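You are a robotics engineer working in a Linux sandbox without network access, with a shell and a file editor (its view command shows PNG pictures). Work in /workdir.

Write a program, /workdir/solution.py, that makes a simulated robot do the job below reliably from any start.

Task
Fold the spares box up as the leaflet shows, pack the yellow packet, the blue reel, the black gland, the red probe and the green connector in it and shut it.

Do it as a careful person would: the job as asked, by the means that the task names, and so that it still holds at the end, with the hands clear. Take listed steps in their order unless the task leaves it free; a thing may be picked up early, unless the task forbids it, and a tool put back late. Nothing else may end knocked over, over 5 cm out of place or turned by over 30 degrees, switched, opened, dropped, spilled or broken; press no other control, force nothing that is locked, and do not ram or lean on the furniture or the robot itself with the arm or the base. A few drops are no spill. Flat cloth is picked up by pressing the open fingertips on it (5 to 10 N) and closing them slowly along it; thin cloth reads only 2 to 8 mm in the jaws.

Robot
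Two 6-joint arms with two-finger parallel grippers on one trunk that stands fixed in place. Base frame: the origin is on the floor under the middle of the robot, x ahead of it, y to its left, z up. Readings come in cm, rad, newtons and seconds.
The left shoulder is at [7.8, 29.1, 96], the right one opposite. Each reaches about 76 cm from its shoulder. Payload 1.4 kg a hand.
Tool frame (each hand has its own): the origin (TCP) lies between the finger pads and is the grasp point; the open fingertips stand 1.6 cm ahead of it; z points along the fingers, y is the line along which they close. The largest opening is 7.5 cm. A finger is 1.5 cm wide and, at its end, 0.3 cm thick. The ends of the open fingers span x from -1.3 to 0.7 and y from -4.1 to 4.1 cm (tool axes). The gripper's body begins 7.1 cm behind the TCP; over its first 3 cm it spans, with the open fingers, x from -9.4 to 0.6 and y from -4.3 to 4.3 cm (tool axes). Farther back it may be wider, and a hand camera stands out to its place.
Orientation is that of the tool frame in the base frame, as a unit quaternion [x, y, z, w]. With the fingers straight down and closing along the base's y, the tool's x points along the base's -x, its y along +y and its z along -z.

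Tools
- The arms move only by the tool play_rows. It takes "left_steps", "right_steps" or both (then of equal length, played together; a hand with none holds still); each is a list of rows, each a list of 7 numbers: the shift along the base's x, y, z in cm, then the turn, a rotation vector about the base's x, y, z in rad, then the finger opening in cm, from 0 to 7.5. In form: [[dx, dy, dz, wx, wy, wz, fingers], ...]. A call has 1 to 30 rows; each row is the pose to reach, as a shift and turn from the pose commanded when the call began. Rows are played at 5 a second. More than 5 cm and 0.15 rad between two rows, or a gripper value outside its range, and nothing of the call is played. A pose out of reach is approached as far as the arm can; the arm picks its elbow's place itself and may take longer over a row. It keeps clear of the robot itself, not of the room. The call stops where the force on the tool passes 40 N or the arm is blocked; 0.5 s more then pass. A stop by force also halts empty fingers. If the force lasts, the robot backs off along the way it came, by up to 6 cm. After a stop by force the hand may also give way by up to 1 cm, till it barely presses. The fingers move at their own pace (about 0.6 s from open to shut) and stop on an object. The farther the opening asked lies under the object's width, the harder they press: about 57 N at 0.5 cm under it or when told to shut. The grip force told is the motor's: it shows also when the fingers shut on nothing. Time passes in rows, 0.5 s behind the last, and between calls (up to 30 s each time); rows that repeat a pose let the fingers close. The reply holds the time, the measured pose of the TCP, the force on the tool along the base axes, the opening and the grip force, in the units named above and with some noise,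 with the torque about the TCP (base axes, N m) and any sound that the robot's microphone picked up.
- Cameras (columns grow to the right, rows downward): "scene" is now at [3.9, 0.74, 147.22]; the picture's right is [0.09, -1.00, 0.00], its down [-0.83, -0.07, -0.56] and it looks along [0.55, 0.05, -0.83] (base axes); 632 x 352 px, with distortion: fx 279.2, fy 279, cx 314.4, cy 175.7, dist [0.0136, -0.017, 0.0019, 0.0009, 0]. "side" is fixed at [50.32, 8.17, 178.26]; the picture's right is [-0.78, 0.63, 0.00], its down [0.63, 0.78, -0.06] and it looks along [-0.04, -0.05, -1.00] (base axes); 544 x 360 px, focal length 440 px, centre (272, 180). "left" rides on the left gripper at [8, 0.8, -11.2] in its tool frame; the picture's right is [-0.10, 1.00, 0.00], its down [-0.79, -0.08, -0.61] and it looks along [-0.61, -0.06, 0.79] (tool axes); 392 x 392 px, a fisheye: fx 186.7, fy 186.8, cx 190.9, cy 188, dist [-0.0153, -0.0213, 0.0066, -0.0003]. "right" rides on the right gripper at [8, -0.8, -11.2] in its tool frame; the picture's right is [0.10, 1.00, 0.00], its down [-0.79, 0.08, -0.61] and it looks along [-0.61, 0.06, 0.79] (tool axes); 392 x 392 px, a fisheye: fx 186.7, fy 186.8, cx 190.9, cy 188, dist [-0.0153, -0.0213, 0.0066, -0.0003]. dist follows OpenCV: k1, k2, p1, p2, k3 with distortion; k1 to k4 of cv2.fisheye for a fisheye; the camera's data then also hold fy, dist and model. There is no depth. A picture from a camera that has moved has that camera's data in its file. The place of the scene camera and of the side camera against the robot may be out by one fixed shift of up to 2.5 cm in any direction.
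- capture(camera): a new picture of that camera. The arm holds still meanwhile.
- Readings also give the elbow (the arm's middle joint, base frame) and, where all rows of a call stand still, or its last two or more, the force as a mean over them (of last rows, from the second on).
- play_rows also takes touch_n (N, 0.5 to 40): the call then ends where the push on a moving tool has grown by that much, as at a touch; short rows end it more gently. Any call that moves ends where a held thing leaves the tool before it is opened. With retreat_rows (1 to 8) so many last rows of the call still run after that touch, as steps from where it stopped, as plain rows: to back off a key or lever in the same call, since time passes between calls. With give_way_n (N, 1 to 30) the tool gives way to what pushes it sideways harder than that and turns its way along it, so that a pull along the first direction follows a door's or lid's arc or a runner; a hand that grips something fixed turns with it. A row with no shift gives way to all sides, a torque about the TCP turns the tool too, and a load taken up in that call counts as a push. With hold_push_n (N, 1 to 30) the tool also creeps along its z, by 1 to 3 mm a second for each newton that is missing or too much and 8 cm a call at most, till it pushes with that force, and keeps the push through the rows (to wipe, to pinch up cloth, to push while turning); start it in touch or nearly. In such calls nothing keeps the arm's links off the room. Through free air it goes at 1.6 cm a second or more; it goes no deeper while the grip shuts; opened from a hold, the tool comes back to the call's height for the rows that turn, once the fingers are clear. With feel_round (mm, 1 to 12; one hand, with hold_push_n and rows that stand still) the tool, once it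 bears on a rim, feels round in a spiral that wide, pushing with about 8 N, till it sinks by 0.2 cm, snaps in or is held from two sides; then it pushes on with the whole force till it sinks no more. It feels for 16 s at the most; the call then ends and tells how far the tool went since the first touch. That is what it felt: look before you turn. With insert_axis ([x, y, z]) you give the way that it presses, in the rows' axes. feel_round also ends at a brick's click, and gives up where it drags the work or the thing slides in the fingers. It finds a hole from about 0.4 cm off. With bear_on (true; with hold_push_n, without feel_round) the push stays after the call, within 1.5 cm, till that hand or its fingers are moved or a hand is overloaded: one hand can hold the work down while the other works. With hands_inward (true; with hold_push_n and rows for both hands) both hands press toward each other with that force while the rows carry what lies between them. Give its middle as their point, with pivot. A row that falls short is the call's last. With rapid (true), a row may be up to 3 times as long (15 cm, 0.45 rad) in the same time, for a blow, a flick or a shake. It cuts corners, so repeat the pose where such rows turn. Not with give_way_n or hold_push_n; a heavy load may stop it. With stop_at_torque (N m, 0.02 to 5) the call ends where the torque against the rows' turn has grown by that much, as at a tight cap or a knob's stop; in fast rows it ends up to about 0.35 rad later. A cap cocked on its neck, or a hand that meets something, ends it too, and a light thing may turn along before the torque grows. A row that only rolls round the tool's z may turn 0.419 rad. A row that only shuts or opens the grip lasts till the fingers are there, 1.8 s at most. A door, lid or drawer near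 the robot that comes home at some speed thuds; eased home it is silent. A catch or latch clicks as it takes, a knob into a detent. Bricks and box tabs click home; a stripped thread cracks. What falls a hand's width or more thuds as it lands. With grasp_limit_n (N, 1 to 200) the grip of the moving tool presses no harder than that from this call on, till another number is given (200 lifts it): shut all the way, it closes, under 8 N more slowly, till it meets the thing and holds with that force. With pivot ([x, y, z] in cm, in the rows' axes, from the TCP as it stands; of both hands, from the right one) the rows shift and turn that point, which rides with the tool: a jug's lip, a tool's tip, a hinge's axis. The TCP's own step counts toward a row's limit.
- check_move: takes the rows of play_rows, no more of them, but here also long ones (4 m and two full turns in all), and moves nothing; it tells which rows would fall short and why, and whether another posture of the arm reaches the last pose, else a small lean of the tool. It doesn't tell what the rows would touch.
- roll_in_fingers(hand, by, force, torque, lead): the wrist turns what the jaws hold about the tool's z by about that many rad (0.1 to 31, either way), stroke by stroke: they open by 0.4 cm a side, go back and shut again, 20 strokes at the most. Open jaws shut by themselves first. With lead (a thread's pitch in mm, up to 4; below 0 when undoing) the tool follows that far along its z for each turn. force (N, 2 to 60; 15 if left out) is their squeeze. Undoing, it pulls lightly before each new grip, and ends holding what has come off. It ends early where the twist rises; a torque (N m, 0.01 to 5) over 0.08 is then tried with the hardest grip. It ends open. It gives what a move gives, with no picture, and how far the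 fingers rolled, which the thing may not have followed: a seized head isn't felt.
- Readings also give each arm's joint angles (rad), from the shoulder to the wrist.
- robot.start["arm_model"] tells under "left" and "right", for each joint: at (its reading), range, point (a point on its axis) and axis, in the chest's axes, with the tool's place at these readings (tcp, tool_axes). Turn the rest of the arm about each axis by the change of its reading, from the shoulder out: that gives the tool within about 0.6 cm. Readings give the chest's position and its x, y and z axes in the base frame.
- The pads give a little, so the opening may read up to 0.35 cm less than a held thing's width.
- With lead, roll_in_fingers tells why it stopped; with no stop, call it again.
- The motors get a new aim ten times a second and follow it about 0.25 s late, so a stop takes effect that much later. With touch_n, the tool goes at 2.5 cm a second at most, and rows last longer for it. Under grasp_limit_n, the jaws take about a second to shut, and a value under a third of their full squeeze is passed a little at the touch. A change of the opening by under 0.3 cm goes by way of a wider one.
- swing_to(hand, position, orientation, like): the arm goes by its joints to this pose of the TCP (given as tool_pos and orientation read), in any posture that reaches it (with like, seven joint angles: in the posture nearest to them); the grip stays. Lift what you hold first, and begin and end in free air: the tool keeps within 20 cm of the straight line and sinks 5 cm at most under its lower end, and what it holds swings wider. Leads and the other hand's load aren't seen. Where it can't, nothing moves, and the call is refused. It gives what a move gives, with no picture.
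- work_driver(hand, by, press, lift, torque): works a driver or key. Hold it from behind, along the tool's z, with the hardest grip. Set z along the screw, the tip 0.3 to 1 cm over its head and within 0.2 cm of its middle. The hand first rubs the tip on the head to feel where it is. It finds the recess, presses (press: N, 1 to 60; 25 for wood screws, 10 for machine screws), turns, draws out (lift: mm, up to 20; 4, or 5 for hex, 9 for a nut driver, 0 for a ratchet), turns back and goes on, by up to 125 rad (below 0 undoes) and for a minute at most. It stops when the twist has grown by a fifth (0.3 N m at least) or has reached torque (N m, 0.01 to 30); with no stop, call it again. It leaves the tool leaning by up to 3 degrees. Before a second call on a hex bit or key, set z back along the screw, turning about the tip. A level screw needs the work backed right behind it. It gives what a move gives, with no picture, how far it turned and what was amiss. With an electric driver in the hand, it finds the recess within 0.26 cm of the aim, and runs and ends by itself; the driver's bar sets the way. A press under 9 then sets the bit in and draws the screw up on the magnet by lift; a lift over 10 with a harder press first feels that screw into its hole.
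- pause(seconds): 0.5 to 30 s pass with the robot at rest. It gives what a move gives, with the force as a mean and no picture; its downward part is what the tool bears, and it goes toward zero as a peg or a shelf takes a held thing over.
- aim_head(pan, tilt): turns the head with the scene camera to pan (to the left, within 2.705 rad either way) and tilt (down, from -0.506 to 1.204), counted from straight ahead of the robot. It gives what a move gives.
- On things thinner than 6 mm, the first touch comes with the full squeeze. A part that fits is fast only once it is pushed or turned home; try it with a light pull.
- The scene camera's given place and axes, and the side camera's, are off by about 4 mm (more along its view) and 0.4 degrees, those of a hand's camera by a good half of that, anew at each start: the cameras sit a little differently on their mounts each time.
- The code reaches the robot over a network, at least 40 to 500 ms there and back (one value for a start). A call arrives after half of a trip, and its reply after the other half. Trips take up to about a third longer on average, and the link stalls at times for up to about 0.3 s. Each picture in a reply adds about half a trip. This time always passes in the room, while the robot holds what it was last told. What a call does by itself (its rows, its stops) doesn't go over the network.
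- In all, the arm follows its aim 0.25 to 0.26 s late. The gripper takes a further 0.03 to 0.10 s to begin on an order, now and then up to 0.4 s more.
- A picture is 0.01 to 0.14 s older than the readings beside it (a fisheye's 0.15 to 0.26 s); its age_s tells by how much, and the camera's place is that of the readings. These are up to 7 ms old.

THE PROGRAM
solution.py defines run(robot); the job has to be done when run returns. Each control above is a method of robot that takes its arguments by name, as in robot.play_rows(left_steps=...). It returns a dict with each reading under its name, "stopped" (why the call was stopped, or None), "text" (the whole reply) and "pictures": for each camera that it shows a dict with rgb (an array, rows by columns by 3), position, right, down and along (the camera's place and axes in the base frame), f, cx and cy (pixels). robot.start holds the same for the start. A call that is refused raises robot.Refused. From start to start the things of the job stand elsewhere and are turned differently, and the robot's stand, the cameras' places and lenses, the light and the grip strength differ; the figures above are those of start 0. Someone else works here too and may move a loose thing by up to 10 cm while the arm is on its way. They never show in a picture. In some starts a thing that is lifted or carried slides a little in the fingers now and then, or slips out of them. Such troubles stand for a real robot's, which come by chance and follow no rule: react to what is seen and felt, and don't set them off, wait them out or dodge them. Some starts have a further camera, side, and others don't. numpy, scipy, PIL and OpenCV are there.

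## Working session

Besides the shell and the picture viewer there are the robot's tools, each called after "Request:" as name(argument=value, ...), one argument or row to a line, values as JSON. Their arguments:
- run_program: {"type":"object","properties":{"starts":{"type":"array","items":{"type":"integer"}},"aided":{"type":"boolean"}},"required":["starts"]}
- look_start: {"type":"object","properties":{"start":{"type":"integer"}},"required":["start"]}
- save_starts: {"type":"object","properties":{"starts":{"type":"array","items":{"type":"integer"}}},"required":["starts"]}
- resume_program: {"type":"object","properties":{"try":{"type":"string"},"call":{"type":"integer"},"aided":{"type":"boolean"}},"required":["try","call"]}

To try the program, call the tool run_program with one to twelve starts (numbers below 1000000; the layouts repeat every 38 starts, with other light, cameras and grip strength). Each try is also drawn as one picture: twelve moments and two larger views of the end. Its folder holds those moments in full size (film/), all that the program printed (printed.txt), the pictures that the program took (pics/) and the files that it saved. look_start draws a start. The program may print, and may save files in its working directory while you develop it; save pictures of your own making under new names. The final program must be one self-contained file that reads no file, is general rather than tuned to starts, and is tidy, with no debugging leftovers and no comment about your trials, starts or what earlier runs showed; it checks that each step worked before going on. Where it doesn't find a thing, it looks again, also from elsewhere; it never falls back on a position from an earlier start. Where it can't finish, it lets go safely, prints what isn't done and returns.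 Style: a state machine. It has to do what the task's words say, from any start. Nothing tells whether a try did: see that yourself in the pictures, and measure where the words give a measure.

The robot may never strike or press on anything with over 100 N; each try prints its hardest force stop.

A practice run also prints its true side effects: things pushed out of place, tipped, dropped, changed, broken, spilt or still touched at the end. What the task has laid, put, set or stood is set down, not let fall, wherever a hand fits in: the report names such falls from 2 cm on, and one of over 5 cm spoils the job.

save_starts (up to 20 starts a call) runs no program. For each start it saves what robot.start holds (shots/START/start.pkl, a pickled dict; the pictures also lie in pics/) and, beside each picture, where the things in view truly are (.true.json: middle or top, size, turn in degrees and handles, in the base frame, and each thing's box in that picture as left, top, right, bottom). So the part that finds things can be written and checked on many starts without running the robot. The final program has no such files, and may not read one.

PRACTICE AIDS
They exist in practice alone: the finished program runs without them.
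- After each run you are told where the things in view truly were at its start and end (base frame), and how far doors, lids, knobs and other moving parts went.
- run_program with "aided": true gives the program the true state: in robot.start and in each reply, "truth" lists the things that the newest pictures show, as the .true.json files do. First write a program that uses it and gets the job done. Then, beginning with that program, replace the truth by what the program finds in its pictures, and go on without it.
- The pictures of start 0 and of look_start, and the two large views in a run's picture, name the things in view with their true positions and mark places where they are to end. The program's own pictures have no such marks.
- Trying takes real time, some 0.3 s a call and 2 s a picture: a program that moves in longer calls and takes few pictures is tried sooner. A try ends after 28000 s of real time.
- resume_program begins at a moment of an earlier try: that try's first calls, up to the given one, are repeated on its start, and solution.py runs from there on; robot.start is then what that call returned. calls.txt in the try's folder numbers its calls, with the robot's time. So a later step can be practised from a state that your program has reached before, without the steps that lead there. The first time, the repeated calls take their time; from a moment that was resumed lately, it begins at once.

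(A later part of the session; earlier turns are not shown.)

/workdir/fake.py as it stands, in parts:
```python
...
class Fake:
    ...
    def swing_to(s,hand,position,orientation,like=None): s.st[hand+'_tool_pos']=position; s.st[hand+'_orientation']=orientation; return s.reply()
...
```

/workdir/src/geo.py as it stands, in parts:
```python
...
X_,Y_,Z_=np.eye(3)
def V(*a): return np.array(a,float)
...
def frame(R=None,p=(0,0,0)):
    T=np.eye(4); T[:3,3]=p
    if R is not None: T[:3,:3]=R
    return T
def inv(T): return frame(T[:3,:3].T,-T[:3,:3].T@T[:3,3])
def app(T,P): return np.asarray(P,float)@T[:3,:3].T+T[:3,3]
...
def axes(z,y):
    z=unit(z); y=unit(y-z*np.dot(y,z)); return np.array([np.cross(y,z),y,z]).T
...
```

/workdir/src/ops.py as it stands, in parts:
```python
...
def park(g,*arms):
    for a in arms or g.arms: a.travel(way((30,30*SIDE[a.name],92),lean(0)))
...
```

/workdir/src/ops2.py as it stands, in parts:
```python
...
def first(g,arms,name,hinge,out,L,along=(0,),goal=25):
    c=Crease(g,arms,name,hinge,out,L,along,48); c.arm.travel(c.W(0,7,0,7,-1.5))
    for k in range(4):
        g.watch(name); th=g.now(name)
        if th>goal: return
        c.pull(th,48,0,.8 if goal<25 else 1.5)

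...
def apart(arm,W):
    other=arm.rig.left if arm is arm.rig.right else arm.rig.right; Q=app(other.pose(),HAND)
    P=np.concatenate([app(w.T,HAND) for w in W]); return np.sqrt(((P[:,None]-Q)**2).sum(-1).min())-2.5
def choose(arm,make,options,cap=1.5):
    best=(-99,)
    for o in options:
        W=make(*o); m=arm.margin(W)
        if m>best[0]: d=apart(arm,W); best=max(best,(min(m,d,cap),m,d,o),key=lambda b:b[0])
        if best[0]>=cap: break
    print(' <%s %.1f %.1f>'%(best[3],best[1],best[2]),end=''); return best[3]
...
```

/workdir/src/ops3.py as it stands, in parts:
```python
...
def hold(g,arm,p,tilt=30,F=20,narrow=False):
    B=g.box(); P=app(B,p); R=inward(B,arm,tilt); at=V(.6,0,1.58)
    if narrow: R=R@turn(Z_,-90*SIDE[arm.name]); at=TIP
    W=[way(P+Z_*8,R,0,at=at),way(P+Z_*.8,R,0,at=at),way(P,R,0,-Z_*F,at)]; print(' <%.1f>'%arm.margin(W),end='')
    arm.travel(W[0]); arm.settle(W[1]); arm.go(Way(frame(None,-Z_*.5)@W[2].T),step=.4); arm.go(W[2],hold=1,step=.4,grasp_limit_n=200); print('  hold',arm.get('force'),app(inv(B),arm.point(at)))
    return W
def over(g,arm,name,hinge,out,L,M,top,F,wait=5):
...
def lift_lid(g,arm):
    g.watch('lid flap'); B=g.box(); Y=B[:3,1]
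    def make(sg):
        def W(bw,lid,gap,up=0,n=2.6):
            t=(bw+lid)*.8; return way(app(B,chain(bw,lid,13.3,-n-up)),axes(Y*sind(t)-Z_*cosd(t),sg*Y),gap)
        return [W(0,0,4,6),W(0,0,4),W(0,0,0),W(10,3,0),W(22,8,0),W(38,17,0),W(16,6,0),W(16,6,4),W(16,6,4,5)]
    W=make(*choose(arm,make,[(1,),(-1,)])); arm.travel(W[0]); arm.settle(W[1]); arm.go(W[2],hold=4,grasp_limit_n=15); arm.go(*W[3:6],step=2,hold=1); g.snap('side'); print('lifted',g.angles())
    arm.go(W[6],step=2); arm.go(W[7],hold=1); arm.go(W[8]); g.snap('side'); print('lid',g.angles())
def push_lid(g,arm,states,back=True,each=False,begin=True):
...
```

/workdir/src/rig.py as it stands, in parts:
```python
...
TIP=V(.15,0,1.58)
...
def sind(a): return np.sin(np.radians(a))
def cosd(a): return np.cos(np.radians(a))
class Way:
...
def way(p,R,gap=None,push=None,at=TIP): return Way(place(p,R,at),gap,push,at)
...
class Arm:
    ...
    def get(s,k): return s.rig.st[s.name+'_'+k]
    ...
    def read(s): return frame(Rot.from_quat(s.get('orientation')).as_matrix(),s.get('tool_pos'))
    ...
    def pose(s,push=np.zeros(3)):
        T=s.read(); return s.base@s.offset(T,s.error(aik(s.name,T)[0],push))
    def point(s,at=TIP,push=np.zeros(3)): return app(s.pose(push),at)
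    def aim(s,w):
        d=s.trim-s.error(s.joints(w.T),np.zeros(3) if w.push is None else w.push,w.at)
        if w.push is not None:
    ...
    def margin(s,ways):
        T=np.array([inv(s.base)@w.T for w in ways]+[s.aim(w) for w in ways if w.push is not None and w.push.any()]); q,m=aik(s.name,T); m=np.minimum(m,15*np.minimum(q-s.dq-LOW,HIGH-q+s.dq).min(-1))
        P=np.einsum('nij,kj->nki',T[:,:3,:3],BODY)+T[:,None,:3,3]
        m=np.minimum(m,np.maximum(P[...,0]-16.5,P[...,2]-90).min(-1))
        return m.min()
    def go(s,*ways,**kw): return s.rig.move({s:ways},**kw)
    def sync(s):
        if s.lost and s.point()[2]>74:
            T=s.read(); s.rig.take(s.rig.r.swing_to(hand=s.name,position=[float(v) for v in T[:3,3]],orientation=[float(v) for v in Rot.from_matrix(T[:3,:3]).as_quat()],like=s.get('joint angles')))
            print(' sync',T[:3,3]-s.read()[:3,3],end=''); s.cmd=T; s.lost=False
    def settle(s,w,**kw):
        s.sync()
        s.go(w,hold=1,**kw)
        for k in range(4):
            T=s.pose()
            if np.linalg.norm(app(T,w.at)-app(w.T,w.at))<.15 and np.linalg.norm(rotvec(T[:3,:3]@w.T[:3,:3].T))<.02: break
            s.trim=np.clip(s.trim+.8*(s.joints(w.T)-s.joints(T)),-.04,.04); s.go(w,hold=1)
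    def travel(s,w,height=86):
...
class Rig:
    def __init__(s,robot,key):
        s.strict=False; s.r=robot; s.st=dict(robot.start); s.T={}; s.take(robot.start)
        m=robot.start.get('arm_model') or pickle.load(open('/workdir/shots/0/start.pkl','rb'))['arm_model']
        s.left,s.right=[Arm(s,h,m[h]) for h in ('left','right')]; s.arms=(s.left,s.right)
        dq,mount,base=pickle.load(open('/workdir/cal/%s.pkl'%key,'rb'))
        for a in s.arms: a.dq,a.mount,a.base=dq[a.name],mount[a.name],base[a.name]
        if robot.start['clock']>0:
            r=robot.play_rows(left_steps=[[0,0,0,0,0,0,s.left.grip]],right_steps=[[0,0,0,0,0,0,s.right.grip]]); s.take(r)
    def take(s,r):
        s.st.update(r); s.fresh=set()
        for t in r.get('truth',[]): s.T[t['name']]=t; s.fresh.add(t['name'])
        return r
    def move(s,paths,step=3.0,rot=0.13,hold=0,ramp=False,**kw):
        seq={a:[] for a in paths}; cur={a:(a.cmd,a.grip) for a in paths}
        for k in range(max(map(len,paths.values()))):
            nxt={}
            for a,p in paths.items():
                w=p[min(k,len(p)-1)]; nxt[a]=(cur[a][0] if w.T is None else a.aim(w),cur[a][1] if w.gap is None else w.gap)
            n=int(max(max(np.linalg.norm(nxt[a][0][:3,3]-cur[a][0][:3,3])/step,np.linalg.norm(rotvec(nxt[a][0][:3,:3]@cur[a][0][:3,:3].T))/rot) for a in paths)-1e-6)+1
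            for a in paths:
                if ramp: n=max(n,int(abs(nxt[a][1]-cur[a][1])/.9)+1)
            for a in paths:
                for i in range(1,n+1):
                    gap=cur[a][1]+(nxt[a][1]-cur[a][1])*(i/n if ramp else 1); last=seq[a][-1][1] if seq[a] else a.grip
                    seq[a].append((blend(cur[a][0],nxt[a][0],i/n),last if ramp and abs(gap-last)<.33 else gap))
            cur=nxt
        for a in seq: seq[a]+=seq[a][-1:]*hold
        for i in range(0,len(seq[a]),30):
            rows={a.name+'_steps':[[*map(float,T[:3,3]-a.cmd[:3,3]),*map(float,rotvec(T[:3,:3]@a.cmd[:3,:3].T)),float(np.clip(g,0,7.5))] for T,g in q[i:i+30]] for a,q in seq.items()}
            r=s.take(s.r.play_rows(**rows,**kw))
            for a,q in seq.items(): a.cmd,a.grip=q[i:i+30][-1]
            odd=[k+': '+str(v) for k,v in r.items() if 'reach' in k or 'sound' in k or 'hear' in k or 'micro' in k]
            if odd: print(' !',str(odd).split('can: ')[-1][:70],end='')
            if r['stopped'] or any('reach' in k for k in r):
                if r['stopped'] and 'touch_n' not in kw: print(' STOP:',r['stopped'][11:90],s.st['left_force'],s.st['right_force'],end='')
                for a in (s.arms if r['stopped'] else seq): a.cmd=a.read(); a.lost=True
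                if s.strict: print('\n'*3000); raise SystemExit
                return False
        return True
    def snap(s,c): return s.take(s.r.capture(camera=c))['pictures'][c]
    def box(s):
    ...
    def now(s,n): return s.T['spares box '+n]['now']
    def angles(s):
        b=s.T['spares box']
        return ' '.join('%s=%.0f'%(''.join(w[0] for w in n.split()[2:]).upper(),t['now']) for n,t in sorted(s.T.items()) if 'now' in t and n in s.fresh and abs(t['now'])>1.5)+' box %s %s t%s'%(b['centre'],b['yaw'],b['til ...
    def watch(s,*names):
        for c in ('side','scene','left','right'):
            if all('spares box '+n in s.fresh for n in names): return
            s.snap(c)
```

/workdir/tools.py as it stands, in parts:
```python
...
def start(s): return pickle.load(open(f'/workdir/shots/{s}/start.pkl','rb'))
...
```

```bash
cd /workdir && cat src/ops3.py src/cam.py src/blank.py; cat tools.py fake.py pr.sh
```

```text
from ops2 import *
def hold(g,arm,p,tilt=30,F=20,narrow=False):
    B=g.box(); P=app(B,p); R=inward(B,arm,tilt); at=V(.6,0,1.58)
    if narrow: R=R@turn(Z_,-90*SIDE[arm.name]); at=TIP
    W=[way(P+Z_*8,R,0,at=at),way(P+Z_*.8,R,0,at=at),way(P,R,0,-Z_*F,at)]; print(' <%.1f>'%arm.margin(W),end='')
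    arm.travel(W[0]); arm.settle(W[1]); arm.go(Way(frame(None,-Z_*.5)@W[2].T),step=.4); arm.go(W[2],hold=1,step=.4,grasp_limit_n=200); print('  hold',arm.get('force'),app(inv(B),arm.point(at)))
    return W
def over(g,arm,name,hinge,out,L,M,top,F,wait=5):
    g.watch(name); B=g.box(); th0=g.now(name); o=B[:3,:3]@V(*out,0); ax=np.cross(Z_,o); ax*=np.sign(ax[1])*SIDE[arm.name]*(out[1]==0); H=app(B,V(*hinge,.14))
    def make(tilt,away,roll):
        z=-Z_-o*np.tan(np.radians(tilt))-ax*np.tan(np.radians(away)); R=axes(z,np.cross(o,Z_))@turn(Z_,roll)
        W=[contact(H,o,Z_,L,t,R,M*min(1,(t-th0+5)/40)*(.5+.5*t/130)) for t in np.linspace(th0,135,10)]; s=frame(None,o*1.5)@W[0].T
        for t in (.5,1):
            w=contact(H,o,Z_,L,135+(top-135)*t,R,0); w.push=W[9].push*(1-t)+t*F*unit(-Z_-o*np.tan(np.radians((180-top)/2))); W.append(w)
        return [Way(frame(None,Z_*8)@s,0),Way(s)]+W+[contact(H,o,Z_,L,135,R,M*.6)]+[Way(frame(None,Z_*.3)@contact(H,o,Z_,L,t,R,0).T) for t in (120,100,85)]+[Way(frame(None,Z_*5+o)@contact(H,o,Z_,L,85,R,0).T)]
    W=make(*pick(arm,make,[(t,a,r) for t in ((10,0,-10,-20) if out[1]==0 else (25,)) for a in (18,8) for r in ((0,180,30,-30,150,-150,60,-60,120,-120,90,-90) if out[1]==0 else (90,-90))]))
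    arm.settle(Way(frame(None,Z_*.7)@W[1].T)); arm.go(*W[1:14],step=1,hold=1); g.snap('side'); g.watch(name); print(' peak %.0f'%g.now(name),arm.get('force'),end='')
    g.take(g.r.pause(seconds=wait)); arm.trim=np.zeros(6); arm.go(*W[14:],step=1.5,hold=1); g.snap('side'); print('\n',name,g.angles())
def ear(g,arm,sx,sy,shut=.9,log=0):
    name='%s %s ear'%('right' if sx>0 else 'left','back' if sy>0 else 'front'); side=name.split()[0]+' side'; g.watch(side,name); B=g.box()
    f0=g.now(name); out=B[:3,0]*sx
    def turned(lean_,tilt,roll):
        R=turn(np.cross(out,Z_),-tilt)@inward(B,arm,lean_); return R@turn(Z_,roll*np.sign(-R[:,1]@out))
    def lead(o): return (FINGERS[:4*18]@turned(*o[:3]).T@-out).max()
    def make(lean_,tilt,roll,late):
        def W(f,r,n,gap,up=0,F=0):
            t=np.clip((f-35)/55,0,1); R=turned(lean_,tilt+(late-tilt)*t,roll*(1-t)); sg=-np.sign(inward(B,arm,0)[:,1]@out)
            d=V(-sx*sind(f),sy*cosd(f),0); N=V(sx*cosd(f),sy*sind(f),0)
            return way(app(B,V(sx*9.15,sy*6.83,1.2+t+up)+d*r+N*n),R,gap,-B[:3,:3]@N*F,V(.15,sg*gap/2,1.58))
        A=[W(f0,4.9,2.4,0,5.5),W(f0,4.9,2.4,0)]+[W(f,4.9,.7,0,0,1.5) for f in np.linspace(f0,50,5)]
        A+=[W(f,r,n,gap,0,1.5) for f,r,n,gap in ((70,4.7,.8,3),(90,4.4,1,6),(110,4.2,.8,5.4),(130,4,.6,3.9))]
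        mid=lambda gap,y=3.5,x=0,up=0:way(app(B,V(sx*(9.15-gap/2+.3-x),sy*y,2.2+up)),turned(lean_,late,0),gap)
        return A+[mid(2.6,3.8),mid(shut),mid(shut,3.5,.6),mid(2.2,3.8,.7),mid(3.3,4.8,.7),mid(3.8,6.2,.7),mid(3.8,7.5,.6),mid(3.8,8.8,.3),mid(3.8,9,0,4.5)]
    opts=[(l,t,r,e) for l in (30,22) for t in (20,12,5,-3) for r in (0,30,60,90) for e in (0,-8,8)]
    opts=[o for o in opts if lead(o)<.8]; opts.sort(key=lambda o:max(lead(o),.62)+o[2]/3000+abs(o[3])/100); o=choose(arm,make,opts,1.2); W=make(*o)
    arm.travel(W[0]); arm.settle(W[1]); arm.go(*W[2:13],step=1.3,hold=6,grasp_limit_n=25,ramp=True)
    arm.go(*W[13:],step=1.5,ramp=True); g.snap('side'); g.watch(name,side); print(name,'%.0f %.0f'%(g.now(name),g.now(side)),g.angles())
def front(g,arm,M=.2,r=3.2):
    g.watch('front wall','inner wall','wall top'); B=g.box(); Y=B[:3,1]
    def make(sg,t0):
        def R(t): return axes(Y*sind(t)-Z_*cosd(t),sg*Y)
        def W(y,z,t,gap=0,Fy=0,Fz=0): return way(app(B,(0,y,z)),R(t),gap,Y*Fy-Z_*Fz,V(.15,sg*(gap/2+.15),1.58))
        A=[W(-20,6,t0),W(-19.5,.6,t0),W(-16.5,.6,t0)]
        L=[W(-7.15-r*cosd(a),.14+r*sind(a),t0,gap,1.5*sind(a),-1.5*cosd(a)) for a,r,gap in ((15,8.8,0),(30,8.5,0),(45,8.2,0),(60,8,1.5),(75,8,2.5),(90,8,3.5))]
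        O=[W(-5.5,7.8,t0,4.6,2,.5),W(-4.6,7.2,t0,5.4,1.3,2.5)]
        for a,slack,Fy,Fz in ((75,.5,.5,4.5),(90,.4,0,6.5),(105,.2,0,7.5),(120,0,1,7),(135,0,2.5,6),(150,0,3,5),(165,0,3,4)):
            wt=np.interp(a,(0,90,180),(0,20,70)); y=-7.3+.65*sind(wt)+r*sind(a)+.25*cosd(a); z=5.27+.65*cosd(wt)+r*cosd(a)+.15*sind(a); t=np.interp(a,(85,135,160),(t0,15,0))
            O.append(W(y,z,t,(y+7.45)/cosd(t)-.15+slack,Fy,Fz))
        return A+L+O+[W(-6.2,2.2,0,1),W(-5.6,2.2,0,2.5),W(-5.6,8,0,2.5)]
    W=make(*choose(arm,make,[(sg,t) for t in (35,30) for sg in (1,-1)]))
    def say(k): g.snap('scene'); print(k,[round(g.now(n)) if 'spares box '+n in g.fresh else '?' for n in ('front wall','wall top','inner wall','left side','right side','left front ear','right front ear')],g.T['spares box']['centre'],arm.get('force'),arm.gap,arm.get('finger_force'),app(inv(B),arm.point(w.at))-app(inv(B)@w.T,w.at))
    arm.travel(W[0]); arm.go(W[1],hold=1,step=1.5); arm.go(*W[2:10],step=1.5,ramp=True)
    for k,w in enumerate(W[10:-2]):
        arm.go(w,step=1.2,hold=1,grasp_limit_n=60,ramp=True); say(k)
    arm.go(Way(None,0),hold=3); say('sq'); g.snap(arm.name)
    arm.go(W[-2],hold=1); arm.go(W[-1]); g.snap('side'); print('rel',g.angles())
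def chain(bw,lid,s,n=0):
    a=bw+lid; return V(0,7.15+5.12*cosd(bw)+s*cosd(a)+n*sind(a),.14+5.12*sind(bw)+s*sind(a)-n*cosd(a))
def lift_lid(g,arm):
    g.watch('lid flap'); B=g.box(); Y=B[:3,1]
    def make(sg):
        def W(bw,lid,gap,up=0,n=2.6):
            t=(bw+lid)*.8; return way(app(B,chain(bw,lid,13.3,-n-up)),axes(Y*sind(t)-Z_*cosd(t),sg*Y),gap)
        return [W(0,0,4,6),W(0,0,4),W(0,0,0),W(10,3,0),W(22,8,0),W(38,17,0),W(16,6,0),W(16,6,4),W(16,6,4,5)]
    W=make(*choose(arm,make,[(1,),(-1,)])); arm.travel(W[0]); arm.settle(W[1]); arm.go(W[2],hold=4,grasp_limit_n=15); arm.go(*W[3:6],step=2,hold=1); g.snap('side'); print('lifted',g.angles())
    arm.go(W[6],step=2); arm.go(W[7],hold=1); arm.go(W[8]); g.snap('side'); print('lid',g.angles())
def push_lid(g,arm,states,back=True,each=False,begin=True):
    B=g.box(); Y=B[:3,1]
    def make(sg):
        W=[]
        for bw,lid,F in states:
            a=bw+lid; t=np.interp(a,(30,90,180),(45,35,10)); W.append(way(app(B,chain(bw,lid,np.interp(a,(10,60),(12,11.3)),np.interp(a,(10,60),(1.2,.3)))),axes(-Y*sind(t)-Z_*cosd(t),sg*Y),0,F*(-Y*sind(a)+Z_*cosd(a))))
        return [Way(frame(None,Y*4+Z_*6)@W[0].T,0),Way(frame(None,Y*3)@W[0].T)]+W
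    W=make(*choose(arm,make,[(1,),(-1,)]))
    if begin: arm.travel(W[0]); arm.go(W[1])
    for w in W[2:]:
        arm.go(w,step=2,hold=1)
        if each: g.snap('scene'); print('  ',g.angles(),arm.get('force'),app(inv(B),arm.point())-app(inv(B)@w.T,w.at))
    return W
import numpy as np, cv2
class Camera:
    def __init__(s, pic):
        s.rgb=pic['rgb']; s.pos=np.array(pic['position'],float)
        u,_,vt=np.linalg.svd(np.array([pic['right'],pic['down'],pic['along']],float).T); s.R=u@vt
        s.fx=pic['f']; s.fy=pic.get('fy',pic['f']); s.cx=pic['cx']; s.cy=pic['cy']
        s.fish=pic.get('model')=='fisheye'; s.dist=np.array(pic.get('dist',np.zeros(5)),float)
    def pixels(s,q):
        d=s.dist
        if s.fish:
            r=np.hypot(q[...,0],q[...,1])+1e-9; t=np.arctan2(r,q[...,2]); t2=t*t
            k=t*(1+t2*(d[0]+t2*(d[1]+t2*(d[2]+t2*d[3]))))/r
            x,y=q[...,0]*k,q[...,1]*k
        else:
            z=np.maximum(q[...,2],1e-3); a,b=q[...,0]/z,q[...,1]/z; r2=np.minimum(a*a+b*b,3)
            k=1+r2*(d[0]+r2*(d[1]+r2*d[4]))
            x=a*k+2*d[2]*a*b+d[3]*(r2+2*a*a); y=b*k+d[2]*(r2+2*b*b)+2*d[3]*a*b
        return np.stack([s.fx*x+s.cx,s.fy*y+s.cy],-1)
    def project(s,P): return s.pixels((np.asarray(P,float)-s.pos)@s.R)
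import numpy as np, cv2
from geo import *
from cam import *
HALF=[(0,-17.85),(3.3,-17.85),(3.6,-18.15),(6.6,-18.15),(6.9,-17.85),(8.55,-17.85),(8.85,-12.9),(8.85,-12.3),(9.2,-12.3),None,
      (9.6,-12.8),(13.1,-12.8),(14.05,-11.0),(14.05,-6.83),(14.25,-6.83),(14.25,6.83),(14.05,6.83),(14.05,10.9),(13.1,12.7),(9.6,12.7),None,
      (8.8,13.15),(9.7,13.35),(10.5,13.9),(11.5,15.1),(12.95,17.7),(12.95,23.3),(8.8,24.85),None,(8.15,25.7),(7.0,29.9),(0,29.9)]
def outline(step=0.5,half=HALF):
    P=[];N=[];I=[]
    for sx in (1,-1):
        for k,(a,b) in enumerate(zip(half,half[1:])):
            if a is None or b is None: continue
            a=V(*a);b=V(*b);L=np.linalg.norm(b-a)
            if L<0.9: continue
            t=(b-a)/L;n=max(1,int((L-0.5)/step))
            for u in (np.arange(n)+.5)/n:
                p=a+t*(0.25+u*(L-.5)); P.append([sx*p[0],p[1],0]); N.append([sx*t[1],-t[0],0]); I.append(k)
    return np.array(P),np.array(N),np.array(I)
OP,ON,OI=outline()
def sample(img,uv):
    sh=uv.shape[:-1]; uv=uv.reshape(-1,sh[-1],2).astype(np.float32)
    return cv2.remap(img,uv[...,0]-0.5,uv[...,1]-0.5,cv2.INTER_LINEAR,borderMode=cv2.BORDER_CONSTANT).reshape(sh+img.shape[2:])
def fit_flat(cam,B,ranges=(25,14,8,4,3,2.5),prior=None):
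    img=cv2.GaussianBlur(cam.rgb[...,0].astype(np.float32),(0,0),0.6)
    white=np.percentile(img[img>10],92); B=B.copy()
    for rg in ranges:
        eye=app(inv(B),cam.pos); P=OP.copy(); P[:,2]=np.where(((eye-P)*ON).sum(1)>0,0.0,0.28)
        uv=cam.project(app(B,P)); tg=cam.project(app(B,P+np.cross(Z_,ON)*.05))-uv
        n=np.stack([tg[:,1],-tg[:,0]],1); n/=np.linalg.norm(n,axis=1)[:,None]+1e-9
        n*=np.sign(((cam.project(app(B,P+ON*.05))-uv)*n).sum(1))[:,None]
        t=np.arange(-rg-3,rg+3.01,.25); S=sample(img,uv[:,None]+t[None,:,None]*n[:,None])
        G=(S[:,8:-16]-S[:,16:-8]); inner=S[:,2:-22]; outer=S[:,22:-2]; tt=t[12:-12]
        G=G*(inner>0.6*white)*(outer>0.2*white)*(inner>1.2*outer)
        k=(G*np.exp(-.5*(tt/rg)**2)).argmax(1); r=np.arange(len(k)); ok=(G[r,k]>0.1*white)&(k>0)&(k<len(tt)-1)
        w=np.maximum(G-0.5*G[r,k][:,None],0)*(np.abs(tt-tt[k][:,None])<1.6); off=(w*tt).sum(1)/(w.sum(1)+1e-9)
        if ok.sum()<20: return B,0,None
        goal=uv+n*off[:,None]
        for it in range(5):
            f=lambda d:((cam.project(app(B@frame(expm(d[3:]),d[:3]),P))-goal)*n).sum(1)[ok]
            e=f(np.zeros(6)); J=np.stack([(f(np.eye(6)[i]*1e-4)-e)/1e-4 for i in range(6)],1)
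            w=1/(1+(e/max(.4,rg/(3+it*2)))**2)
            H=J.T@(J*w[:,None])+np.diag([1,1,1,300,300,300.])*(rg*rg/20)
            d=-np.linalg.solve(H,J.T@(w*e)); B=B@frame(expm(d[3:]),d[:3])
    e=((cam.project(app(B,P))-goal)*n).sum(1)
    px=np.abs(((cam.project(app(B,P+ON*.05))-cam.project(app(B,P)))*n).sum(1))/.05
    return B,int((ok&(np.abs(e)<.8)).sum()),dict(e=e,ok=ok,goal=goal,P=P,cm=-e/px)
import pickle, json, numpy as np, cv2, glob
def start(s): return pickle.load(open(f'/workdir/shots/{s}/start.pkl','rb'))
def truth(s):
    T={}
    for f in glob.glob(f'/workdir/shots/{s}/pics/*.true.json'):
        for t in json.load(open(f))['things']: T[t['name']]=t
    return T
def save(name,rgb,scale=1):
    if scale!=1: rgb=cv2.resize(rgb,None,fx=scale,fy=scale,interpolation=cv2.INTER_CUBIC)
    cv2.imwrite(f'/workdir/v/{name}.png',cv2.cvtColor(np.ascontiguousarray(rgb),cv2.COLOR_RGB2BGR))
def grid(ims,cols):
    h=max(i.shape[0] for i in ims); w=max(i.shape[1] for i in ims)
    rows=(len(ims)+cols-1)//cols
    G=np.zeros((rows*h,cols*w,3),np.uint8)
    for k,i in enumerate(ims):
        G[k//cols*h:k//cols*h+i.shape[0],k%cols*w:k%cols*w+i.shape[1]]=i
    return G
def label(im,t):
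    im=np.ascontiguousarray(im).copy(); cv2.putText(im,str(t),(4,16),0,0.55,(0,0,0),3); cv2.putText(im,str(t),(4,16),0,0.55,(255,255,0),1); return im
def rd(p): return cv2.cvtColor(cv2.imread(p),cv2.COLOR_BGR2RGB)
def pic(p):
    d=json.load(open(p[:-4]+'.json')); d={k:(np.array(v) if isinstance(v,list) else v) for k,v in d.items()}; d['rgb']=rd(p); return d
def last(): return sorted(glob.glob('/workdir/runs/*'))[-1]
import sys,pickle,json,glob,runpy,copy; sys.path.insert(0,'/workdir/src')
from geo import *
import tools
class Fake:
    class Refused(Exception): pass
    def __init__(s,n=33,box=(38,5,187),now={}):
        s.start=tools.start(n); s.st={k:v for k,v in s.start.items() if k!='pictures'}; T=tools.truth(n)
        for k in ['left side','right side','front wall','wall top','inner wall','back wall','lid','lid flap']+[a+' '+b for a in ('left','right') for b in ('front ear','back ear','lid wing')]:
            T['spares box '+k]=dict(name='spares box '+k,now=now.get(k,20),pivot=[0,0,0],centre=[0,0,0])
        T['spares box'].update(centre=[box[0],box[1],72.1],yaw=box[2]); s.st['truth']=list(T.values()); s.start['truth']=s.st['truth']; s.calls=0; s.time=0
    def reply(s,**k): s.calls+=1; return dict(s.st,stopped=None,text='',**k)
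    def play_rows(s,**kw):
        for h in ('left','right'):
            rows=kw.get(h+'_steps')
            if rows:
                a=np.array([[0]*7]+rows); assert len(rows)<=30 and np.linalg.norm(np.diff(a[:,:3],axis=0),axis=1).max()<5.01
                r=rows[-1]; s.st[h+'_tool_pos']=list(np.array(s.st[h+'_tool_pos'])+r[:3]); s.st[h+'_finger_gap']=r[6]
                s.st[h+'_orientation']=list((Rot.from_rotvec(r[3:6])*Rot.from_quat(s.st[h+'_orientation'])).as_quat()); n=len(rows)
        s.time+=n/5+.7; return s.reply()
    def capture(s,camera): return s.reply(pictures={camera:s.start['pictures'].get(camera)})
    def check_move(s,**k): return s.reply()
    def pause(s,seconds): s.time+=seconds; return s.reply()
    def swing_to(s,hand,position,orientation,like=None): s.st[hand+'_tool_pos']=position; s.st[hand+'_orientation']=orientation; return s.reply()
    def aim_head(s,**k): return s.reply()
if __name__=='__main__':
    f=Fake(33,*[eval(a) for a in sys.argv[1:]]); runpy.run_path('solution.py')['run'](f); print(f.calls,f.time)
#!/bin/bash
grep . $(ls -d /workdir/runs/* | tail -1)/printed.txt | cut -c1-${1:-300}
```

```bash
cd /workdir && rm -rf var? ; pkill top; (top -b -d 20 -n 100 > top.txt 2>&1 &)
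```

```text
(no output)
```

Request:
run_program(
  starts=[33,33,33],
  aided=true,
)

```text
start 33: the program ran to its end; ended at 412 s after 216 calls; force stops 0; side effects: spares box front is still touched; spares box inner is still touched; picture: runs/053_start33/film.png
truly, at the start (base frame, cm): spares box middle [39.9, 2.1, 72.1], turned -176.0 degrees; yellow packet middle [37.2, 27.1, 73.0], turned 24.0 degrees; spares box inside top [39.9, 1.9, 72.3], turned -176.0 degrees; blue reel middle [60.2, 26.9, 72.9], turned -42.0 degrees; black gland middle [33.8, 36.4, 73.1], turned 178.0 degrees; red probe middle [52.7, -43.5, 73.0], turned 3.0 degrees; green connector middle [60.2, -18.3, 73.0], turned -63.0 degrees; surge arrester socket middle [37.0, -58.5, 74.3], turned -83.0 degrees; black plug-in fuse middle [35.0, -66.0, 73.1], turned -86.0 degrees; black fuse holder middle [50.0, -60.5, 75.1], turned -94.0 degrees; red fuse holder middle [50.0, -66.5, 75.1], turned -85.0 degrees; red plug-in fuse middle [35.0, -72.0, 73.1], turned -98.0 degrees; spares box right front ear middle [27.5, 11.0, 72.1], turned to -0.0 degrees (shut 90.0, open 0.0); spares box inner wall middle [38.8, 17.5, 72.1], turned to -0.0 degrees (shut 90.0, open 0.0); spares box wall top middle [39.0, 14.7, 72.1], turned to -0.0 degrees (shut 90.0, open 0.0); spares box front wall middle [39.2, 11.8, 72.1], turned to -0.0 degrees (shut 90.0, open 0.0)
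truly, at the end (base frame, cm): spares box middle [40.2, 0.2, 72.1], turned -180.0 degrees; yellow packet middle [50.1, 36.1, 73.0], turned 25.0 degrees; spares box inside top [40.2, 0.0, 72.3], turned -180.0 degrees; blue reel middle [60.2, 26.9, 72.9], turned -42.0 degrees; black gland middle [33.8, 36.4, 73.1], turned 178.0 degrees; red probe middle [52.7, -43.5, 73.0], turned 3.0 degrees; green connector middle [60.2, -18.3, 73.0], turned -63.0 degrees; spares box inner wall middle [40.1, 5.8, 75.8], turned to 128.2 degrees (shut 90.0, open 0.0); spares box wall top middle [40.1, 7.3, 77.6], turned to 19.8 degrees (shut 90.0, open 0.0); spares box front wall middle [40.1, 7.4, 74.7], turned to 90.0 degrees (shut 90.0, open 0.0); spares box back wall middle [40.2, -9.5, 72.2], turned to 0.0 degrees (shut 90.0, open 0.0); spares box left front ear middle [46.5, 7.1, 74.8], turned to 89.6 degrees (shut 90.0, open 0.0); spares box left back ear middle [46.6, -6.6, 74.8], turned to 90.5 degrees (shut 90.0, open 0.0); spares box right front ear middle [33.8, 7.0, 74.8], turned to 90.0 degrees (shut 90.0, open 0.0); spares box right back ear middle [33.8, -6.4, 74.8], turned to 94.4 degrees (shut 90.0, open 0.0); spares box left side middle [49.4, 0.2, 74.7], turned to 87.3 degrees (shut 90.0, open 0.0)
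truly, parts that move: spares box right front ear turns from 90 (shut) to 0 (open) degrees: -0 at the start, -28 to 172 on the way, 90 at the end; spares box inner wall turns from 90 (shut) to 0 (open) degrees: -0 at the start, -0 to 129.8 on the way, 128.2 at the end; spares box wall top turns from 90 (shut) to 0 (open) degrees: -0 at the start, -0.9 to 19.8 on the way, 19.8 at the end; spares box front wall turns from 90 (shut) to 0 (open) degrees: -0 at the start, -0.2 to 90.2 on the way, 90 at the end; spares box right lid wing turns from 90 (shut) to 0 (open) degrees: 0 at the start, 0 to 0.3 on the way, 0.2 at the end; spares box lid flap turns from 90 (shut) to 0 (open) degrees: 0 at the start, 0 to 0.3 on the way, 0.3 at the end; spares box lid turns from 90 (shut) to 0 (open) degrees: 0 at the start, -0.1 to 0.1 on the way, -0.1 at the end; spares box right back ear turns from 90 (shut) to 0 (open) degrees: 0 at the start, -28.4 to 172 on the way, 94.4 at the end
```

```bash
cd /workdir && ./pr.sh 260; grep -E "python|Cpu" top.txt | head -20
```

```text
variant 0 150 15 Mon Dec 21 22:56:02 2026
 <(24.0, 24.0, 0) 4.7>  grip yellow packet 3.38
 <(0,) 10.9> <(0,) 8.6>drag  box [39.0, 5.0, 72.2] -172.0 t0
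inner wall left (0, 1, -10, np.float64(3.3812118643560463))
 touch(-0.79 0.27 a-3 g6.47 f0)>0 grip(-0.54 0.22 a-2 g5.77 f6)>0 sweep(-0.51 0.23 a3 g5.25 f6)>5 STOP: row 8 (left hand): the held thing left the tool; the commanded pose is now the  [2.2, -2.1, -1.3] [0.2, 0.1, 0.5] up(0.55 0.91 a41 g3.87 f0)>5 [56] rest 5 I
 sync [-0.02 -0.02 -0.05] touch(-0.78 0.26 a-3 g6.43 f0)>5 grip(-0.44 0.23 a-3 g5.39 f6)>5 sweep(-0.49 0.23 a3 g5.21 f6)>11 up(-0.12 0.48 a49 g4.49 f7)>52 [60] rest 22 IW=22 box [39.0, 5.2, 72.2] -172.0 t0
left side left (4, 1, 0, np.float64(2.5673383092841817))
 touch(-0.57 0.33 a-3 g6.64 f0)>0 grip(-0.00 0.16 a-2 g5.62 f7)>0 sweep(-0.13 0.21 a4 g5.58 f5)>6 up(0.01 0.43 a47 g3.91 f0)>15 [57] rest 15 IW=22 LS=15 box [39.2, 5.3, 72.1] -173.0 t0
 touch(-1.45 0.21 a-1 g7.32 f0)>15 grip(-0.72 0.17 a-1 g5.73 f10)>16 up(-0.67 0.70 a48 g4.32 f10)>64 [72] rest 29 IW=22 LS=29 box [38.3, 5.0, 72.2] -172.0 t0
right side left (-2, -1, -10, np.float64(2.041166361516298))
 touch(-0.76 0.22 a-3 g6.58 f0)>0 grip(-0.57 0.30 a-3 g5.51 f5)>0 sweep(-0.55 0.29 a3 g5.46 f4)>7 STOP: row 9 (left hand): the held thing left the tool; the commanded pose is now the  [3.2, -1.1, -1.6] [0.4, -0.1, 0.4] up(0.72 1.21 a50 g3.75 f0)>20 [56] rest 1
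 sync [ 0.01  0.01 -0.04] touch(-1.43 0.21 a-1 g7.23 f0)>15 grip(-1.30 0.18 a-2 g6.06 f9)>15 up(-0.78 0.37 a49 g4.50 f8)>65 [74] rest 30 IW=22 LS=29 RS=30 box [38.9, 4.9, 72.1] -173.0 t0
 sync [0. 0. 0.] <13.6>  hold [-0.1, -1.5, 20.1] [ 0.28  9.79 -0.21]
 <(0, 18, 150) 2.0 6.6> peak 137 [7.3, 0.9, 8.4]
 left side LS=81 RS=30 box [38.9, 4.9, 72.1] -172.0 t0
 <11.8>  hold [-0.2, 0.0, 22.0] [ 0.36 -9.75 -0.11]
 <(0, 18, -90) 1.9 2.2> peak 142 [-4.6, -1.0, 15.8]
 right side IW=22 LS=81 RBE=-12 RFE=-12 RS=88 box [38.9, 4.9, 72.1] -172.0 t0
 <(-1, 0) 7.0>shift IW=22 LS=81 RBE=-12 RFE=-12 RS=88 box [40.0, 0.1, 72.2] -180.0 t0
 <13.5>  hold [0.9, -0.4, 20.4] [  0.22 -10.75  -0.16]
 <(30, 20, 0, 0) 1.6 6.3>right back ear 95 88 IW=22 RBE=95 RFE=-12 RS=88 box [40.1, 0.0, 72.1] -179.0 t0
 <(30, 12, 0, 0) 1.3 6.4>left back ear 91 82 IW=22 LBE=91 LS=82 RFE=-12 box [40.1, 0.0, 72.1] -179.0 t0
 <14.5>  hold [0.8, -0.8, 19.6] [ 0.37  4.81 -0.25]
 <(30, 5, 90, 0) 2.3 1.2>left front ear 93 82 IW=22 LBE=91 LFE=93 LS=82 RBE=94 RS=88 box [40.1, 0.0, 72.1] -179.0 t0
 <(30, 12, 0, 8) 2.5 1.9>right front ear 93 87 IW=22 LBE=91 LS=82 RBE=94 RFE=93 RS=87 box [40.2, 0.1, 72.1] -180.0 t0
 <(-1, 35) 8.4 2.5>0 [88, 11, 48, '?', 87, 93, 93] [40.2, 0.1, 72.1] [-3.3, 0.1, 3.9] 5.47 1.0 [-0.04  0.46  0.65]
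1 [90, 12, 53, '?', 87, 93, 93] [40.2, 0.1, 72.1] [0.3, -0.4, 4.0] 4.67 1.7 [-0.08  0.27  0.38]
2 [84, 13, 89, '?', 87, 93, 93] [40.2, 0.1, 72.1] [-0.5, 0.4, 4.5] 4.66 0.8 [-0.04 -0.21 -0.63]
3 [81, 10, 108, 86, '?', 88, 92] [40.2, 0.1, 72.1] [-1.9, -1.3, 2.8] 4.31 2.6 [-0.06 -0.41 -0.63]
4 [86, 10, 120, 88, '?', 89, 90] [40.2, 0.1, 72.1] [-1.6, -0.7, 3.9] 3.25 0.9 [-0.05 -0.09 -0.53]
5 [90, 10, 130, 87, '?', 90, 90] [40.2, 0.1, 72.1] [-0.9, 0.4, 3.4] 2.64 1.4 [-0.02  0.28 -0.29]
 STOP: row 2 (left hand): the held thing left the tool; the commanded pose is now the  [1.9, -0.8, 1.1] [0.9, 0.1, -0.1]
%Cpu(s):  0.0 us,  7.3 sy,  0.0 ni, 92.7 id,  0.0 wa,  0.0 hi,  0.0 si,  0.0 st 
  439 root      20   0   21488  15804   5544 S   0.0   0.4   5:18.01 python3.13
%Cpu(s):  0.6 us,  0.4 sy,  0.0 ni, 99.0 id,  0.0 wa,  0.0 hi,  0.0 si,  0.0 st 
  439 root      20   0   21488  15804   5544 S   1.5   0.4   5:18.31 python3.13
%Cpu(s):  0.5 us,  0.4 sy,  0.0 ni, 99.0 id,  0.0 wa,  0.0 hi,  0.0 si,  0.0 st 
  439 root      20   0   21488  15804   5544 S   1.6   0.4   5:18.64 python3.13
%Cpu(s):  0.4 us,  0.4 sy,  0.0 ni, 99.2 id,  0.0 wa,  0.0 hi,  0.0 si,  0.0 st 
  439 root      20   0   21488  15804   5544 S   1.4   0.4   5:18.92 python3.13
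%Cpu(s):  0.5 us,  0.4 sy,  0.0 ni, 99.1 id,  0.0 wa,  0.0 hi,  0.0 si,  0.0 st 
  439 root      20   0   21488  15804   5544 S   1.4   0.4   5:19.21 python3.13
%Cpu(s):  0.5 us,  0.3 sy,  0.0 ni, 99.1 id,  0.0 wa,  0.0 hi,  0.0 si,  0.0 st 
  439 root      20   0   21488  15804   5544 S   1.4   0.4   5:19.50 python3.13
%Cpu(s):  3.0 us,  1.3 sy,  0.0 ni, 94.6 id,  0.6 wa,  0.0 hi,  0.1 si,  0.2 st 
 5824 agent     20   0  400720  87816  45844 S   5.4   2.2   0:01.09 python3.13
  439 root      20   0   21488  15804   5544 S   1.5   0.4   5:19.81 python3.13
 5820 agent     20   0   18552  14704   8752 S   0.8   0.4   0:00.17 python3.13
%Cpu(s):  1.6 us,  0.5 sy,  0.0 ni, 97.7 id,  0.0 wa,  0.0 hi,  0.1 si,  0.0 st 
  439 root      20   0   21488  15804   5544 S   1.5   0.4   5:20.12 python3.13
 5824 agent     20   0  399384  86700  45844 S   1.4   2.1   0:01.37 python3.13
 5820 agent     20   0   18984  15260   8752 S   0.9   0.4   0:00.36 python3.13
```

View /workdir/runs/053_start33/film.png

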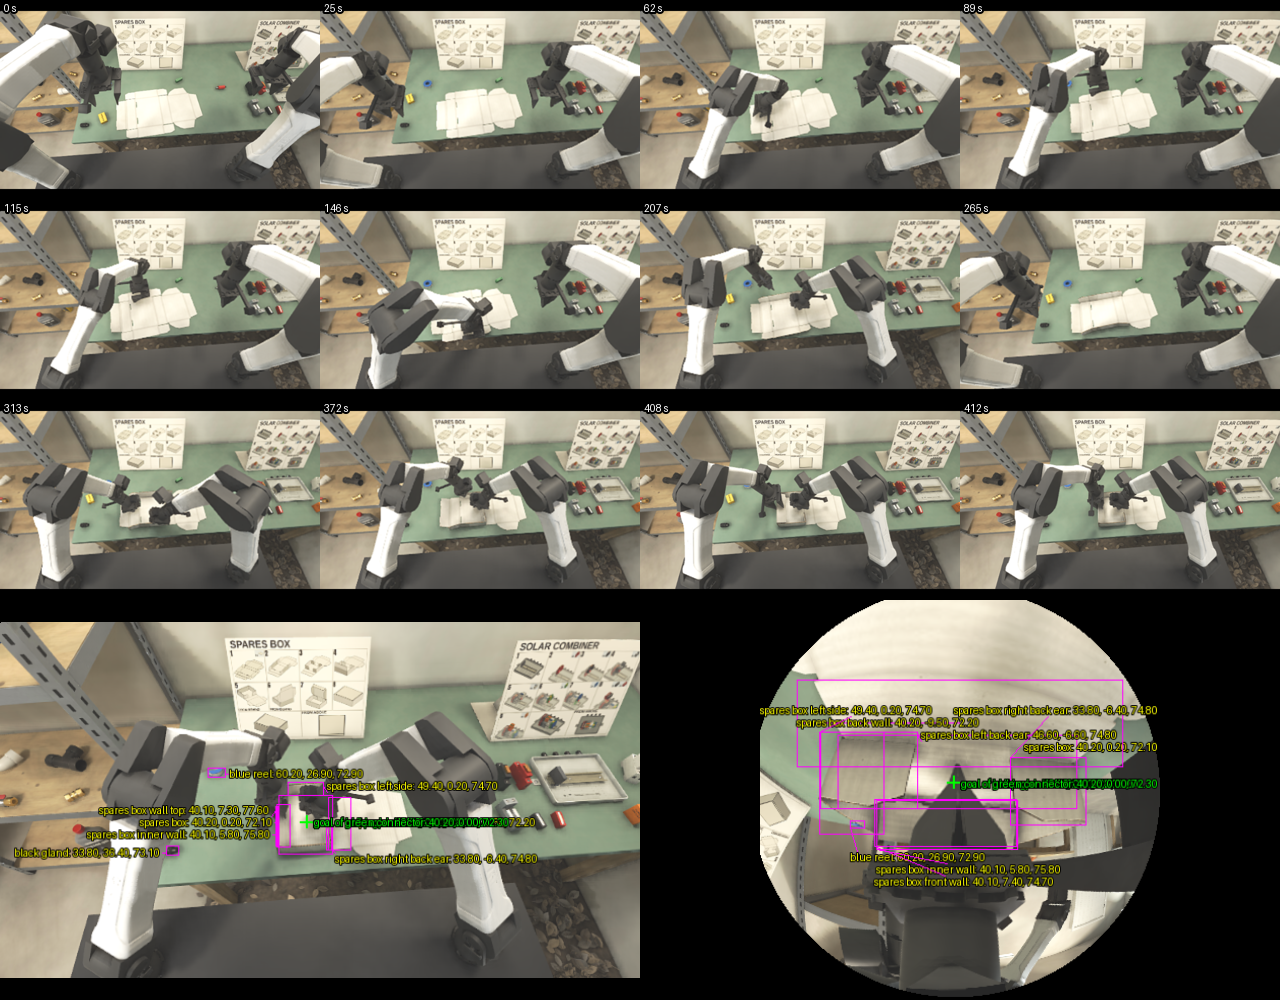

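```bash
cd /workdir; tail -32 runs/053_start33/calls.txt | cut -c1-150
```

```text
185 363.2 s play_rows
186 364.2 s play_rows
187 370.9 s play_rows
188 372.1 s play_rows
189 375.1 s play_rows
190 375.1 s capture
191 375.2 s capture
192 375.4 s capture
193 375.5 s capture
194 375.6 s capture
195 381.4 s play_rows
196 382.7 s play_rows
197 389.5 s play_rows
198 390.7 s play_rows
199 393.7 s play_rows
200 393.8 s capture
201 398.0 s play_rows
202 399.6 s play_rows
203 403.6 s play_rows
204 404.8 s play_rows
205 404.8 s capture
206 405.9 s play_rows
207 405.9 s capture
208 407.1 s play_rows
209 407.2 s capture
210 408.4 s play_rows
211 408.5 s capture
212 409.5 s play_rows
213 409.6 s capture
214 410.8 s play_rows
215 410.9 s capture
216 412.1 s play_rows
```

```bash
cd /workdir && python - <<'E'
s=open('src/rig.py').read()
s=s.replace("""            T=s.read(); s.rig.take(s.rig.r.swing_to(hand=s.name,position=[float(v) for v in T[:3,3]],orientation=[float(v) for v in Rot.from_matrix(T[:3,:3]).as_quat()],like=s.get('joint angles')))
            print(' sync',T[:3,3]-s.read()[:3,3],end=''); s.cmd=T; s.lost=False""","""            T=s.read()
            try: s.rig.take(s.rig.r.swing_to(hand=s.name,position=[float(v) for v in T[:3,3]],orientation=[float(v) for v in Rot.from_matrix(T[:3,:3]).as_quat()],like=s.get('joint angles')))
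            except s.rig.r.Refused as e: print(' nosync',str(e)[:80],end=''); return
            s.cmd=T; s.lost=False""")
s=s.replace("odd=[k+': '+str(v) for k,v in r.items() if 'reach' in k or 'sound' in k or 'hear' in k or 'micro' in k]","odd=[k+': '+str(v) for k,v in r.items() if k not in s.known and k not in ('stopped','text','pictures','truth') and 'mean' not in k]")
s=s.replace("s.strict=False; s.r=robot;","s.strict=False; s.known={k for k in pickle.load(open('/workdir/shots/0/start.pkl','rb'))}; s.r=robot;")
s=s.replace("str(odd).split('can: ')[-1][:70]","str(odd).split('can: ')[-1][:110]")
open('src/rig.py','w').write(s)
E
cat >> src/ops3.py <<'E'
def front(g,arm,r=3.2):
    g.watch('front wall','inner wall','wall top'); B=g.box(); Y=B[:3,1]
    def make(sg,t0):
        def R(t): return axes(Y*sind(t)-Z_*cosd(t),sg*Y)
        def W(y,z,t,gap=0,Fy=0,Fz=0): return way(app(B,(0,y,z)),R(t),gap,Y*Fy-Z_*Fz,V(.15,sg*(gap/2+.15),1.58))
        A=[W(-20,6,t0),W(-19.5,.6,t0),W(-16.5,.6,t0)]
        L=[W(-7.15-r*cosd(a),.14+r*sind(a),t0,gap,1.5*sind(a),-1.5*cosd(a)) for a,r,gap in ((15,8.8,0),(30,8.5,0),(45,8.2,0),(60,8,1.5),(75,8,2.5),(90,8,3.5))]
        O=[W(-5.5,7.8,t0,4.6,2,.5),W(-4.6,7.2,t0,5.4,1.3,2.5)]
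        for a,slack,Fy,Fz in ((75,.5,.5,4.5),(90,.4,0,6),(105,.2,0,6),(120,0,0,5),(135,0,0,4),(150,0,0,3)):
            wt=np.interp(a,(0,90,180),(0,12,20)); y=-7.3+.65*sind(wt)+r*sind(a)+.25*cosd(a); z=5.27+.65*cosd(wt)+r*cosd(a)+.15*sind(a); t=np.interp(a,(85,135,150),(t0,12,3))
            O.append(W(y,z,t,(y+7.45)/cosd(t)-.15+slack,Fy,Fz))
        return A+L+O+[W(-6.25,2.2,0,.9),W(-5.6,2.2,0,2.5),W(-5.6,8,0,2.5)]
    W=make(*choose(arm,make,[(sg,t) for t in (35,30) for sg in (1,-1)]))
    def say(k): g.snap('scene'); print(k,[round(g.now(n)) if 'spares box '+n in g.fresh else '?' for n in ('front wall','wall top','inner wall','left side','right side','left front ear','right front ear')],g.T['spares box']['centre'],arm.get('force'),arm.gap,arm.get('finger_force'),app(inv(B),arm.point()))
    arm.travel(W[0]); arm.go(W[1],hold=1,step=1.5); arm.go(*W[2:-3],step=1.2,ramp=True,hold=1,grasp_limit_n=200); say('rolled')
    for k in range(3):
        ok=arm.go(Way(W[-3].T,0),hold=5,step=.4); say('sq')
        if ok: break
    g.snap(arm.name); arm.go(W[-2],hold=1); arm.go(W[-1]); g.snap('side'); g.watch('inner wall'); print('rel',g.angles())
def press(g,arm,P,R,F=20,at=TIP):
    W=[way(P+Z_*8,R,0,at=at),way(P+Z_*.8,R,0,at=at),way(P,R,0,-Z_*F,at)]; print(' <%.1f %.1f>'%(arm.margin(W),apart(arm,W)),end='')
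    arm.travel(W[0]); arm.settle(W[1]); arm.go(Way(frame(None,-Z_*.5)@W[2].T),step=.4); arm.go(W[2],hold=1,step=.4,grasp_limit_n=200); print('  hold',arm.get('force'),app(inv(g.box()),arm.point(at)))
    return W
def letgo(arm):
    T=arm.pose(); arm.go(Way(frame(None,Z_*.8)@T),Way(frame(None,Z_*8)@T))
E
cat > solution.py <<'E'
import sys,os,time; sys.path.insert(0,'/workdir/src')
from ops3 import *
def run(robot):
    try: main(robot)
    finally: print('\n'*3000)
def main(robot):
    g=Rig(robot,33); g.snap('side'); g.snap('scene'); print(time.ctime(),g.angles())
    front(g,g.left); letgo(g.right); park(g); g.snap('side'); print(g.angles())
    if g.now('wall top')<70: return
    for n,sx in (('left',-1),('right',1)):
        first(g,[g.right],n+' lid wing',(8.68*sx,20.5),(sx,0),4.27,(0,-1.5,1.5))
    first(g,[g.right],'lid flap',(0,25.57),(0,1),4.33,(0,-3,3))
    park(g); g.snap('side'); hold(g,g.left,V(0,10.5,.28),22)
    for n,sx in (('left',-1),('right',1)):
        over(g,g.right,n+' lid wing',(8.68*sx,21),(sx,0),4.27,.16,172,9,4)
    letgo(g.left); park(g); g.snap('side'); hold(g,g.left,V(0,14.5,.28),30)
    over(g,g.right,'lid flap',(0,25.57),(0,1),4.33,.2,174,10,4)
    letgo(g.left); park(g); g.snap('side'); lift_lid(g,g.right); park(g); g.snap('side'); B=g.box(); Y=B[:3,1]
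    z=-Z_*cosd(35)+Y*sind(35); press(g,g.left,app(B,(0,-6.85,5.41)),axes(z,np.cross(z,Y)),12,V(-.3,0,1.58)); g.snap('scene'); print(g.angles())
    bw,lid=g.now('back wall'),g.now('lid')
    W=push_lid(g,g.right,[(bw,lid,0),(28,12,.5),(40,18,1),(60,36,1.5),(72,55,2),(77,68,2),(81,81,2),(86,88,3),(90,92,4)],each=True)
    g.snap('left'); g.snap('right'); letgo(g.right); g.snap('scene'); print(g.angles()); letgo(g.left); park(g); g.snap('side'); print(g.angles(),time.ctime())
E
python fake.py "(40,0,180)" "{'wall top':90,'left lid wing':30,'right lid wing':30,'lid flap':30}" | grep . | cut -c1-200 | grep -o "<[^>]*>" | tr '\n' ' '
```

```text
<(-1, 35) 8.5 48.3> <4.1> <(0, 18, -120) 2.0 7.5> <(10, 18, -60) 2.6 5.3> <4.1> <(25, 18, 90) 8.9 8.2> <(-1,) -3.4 24.9> <2.3 30.5> <(-1,) 4.6 -1.4> 
```

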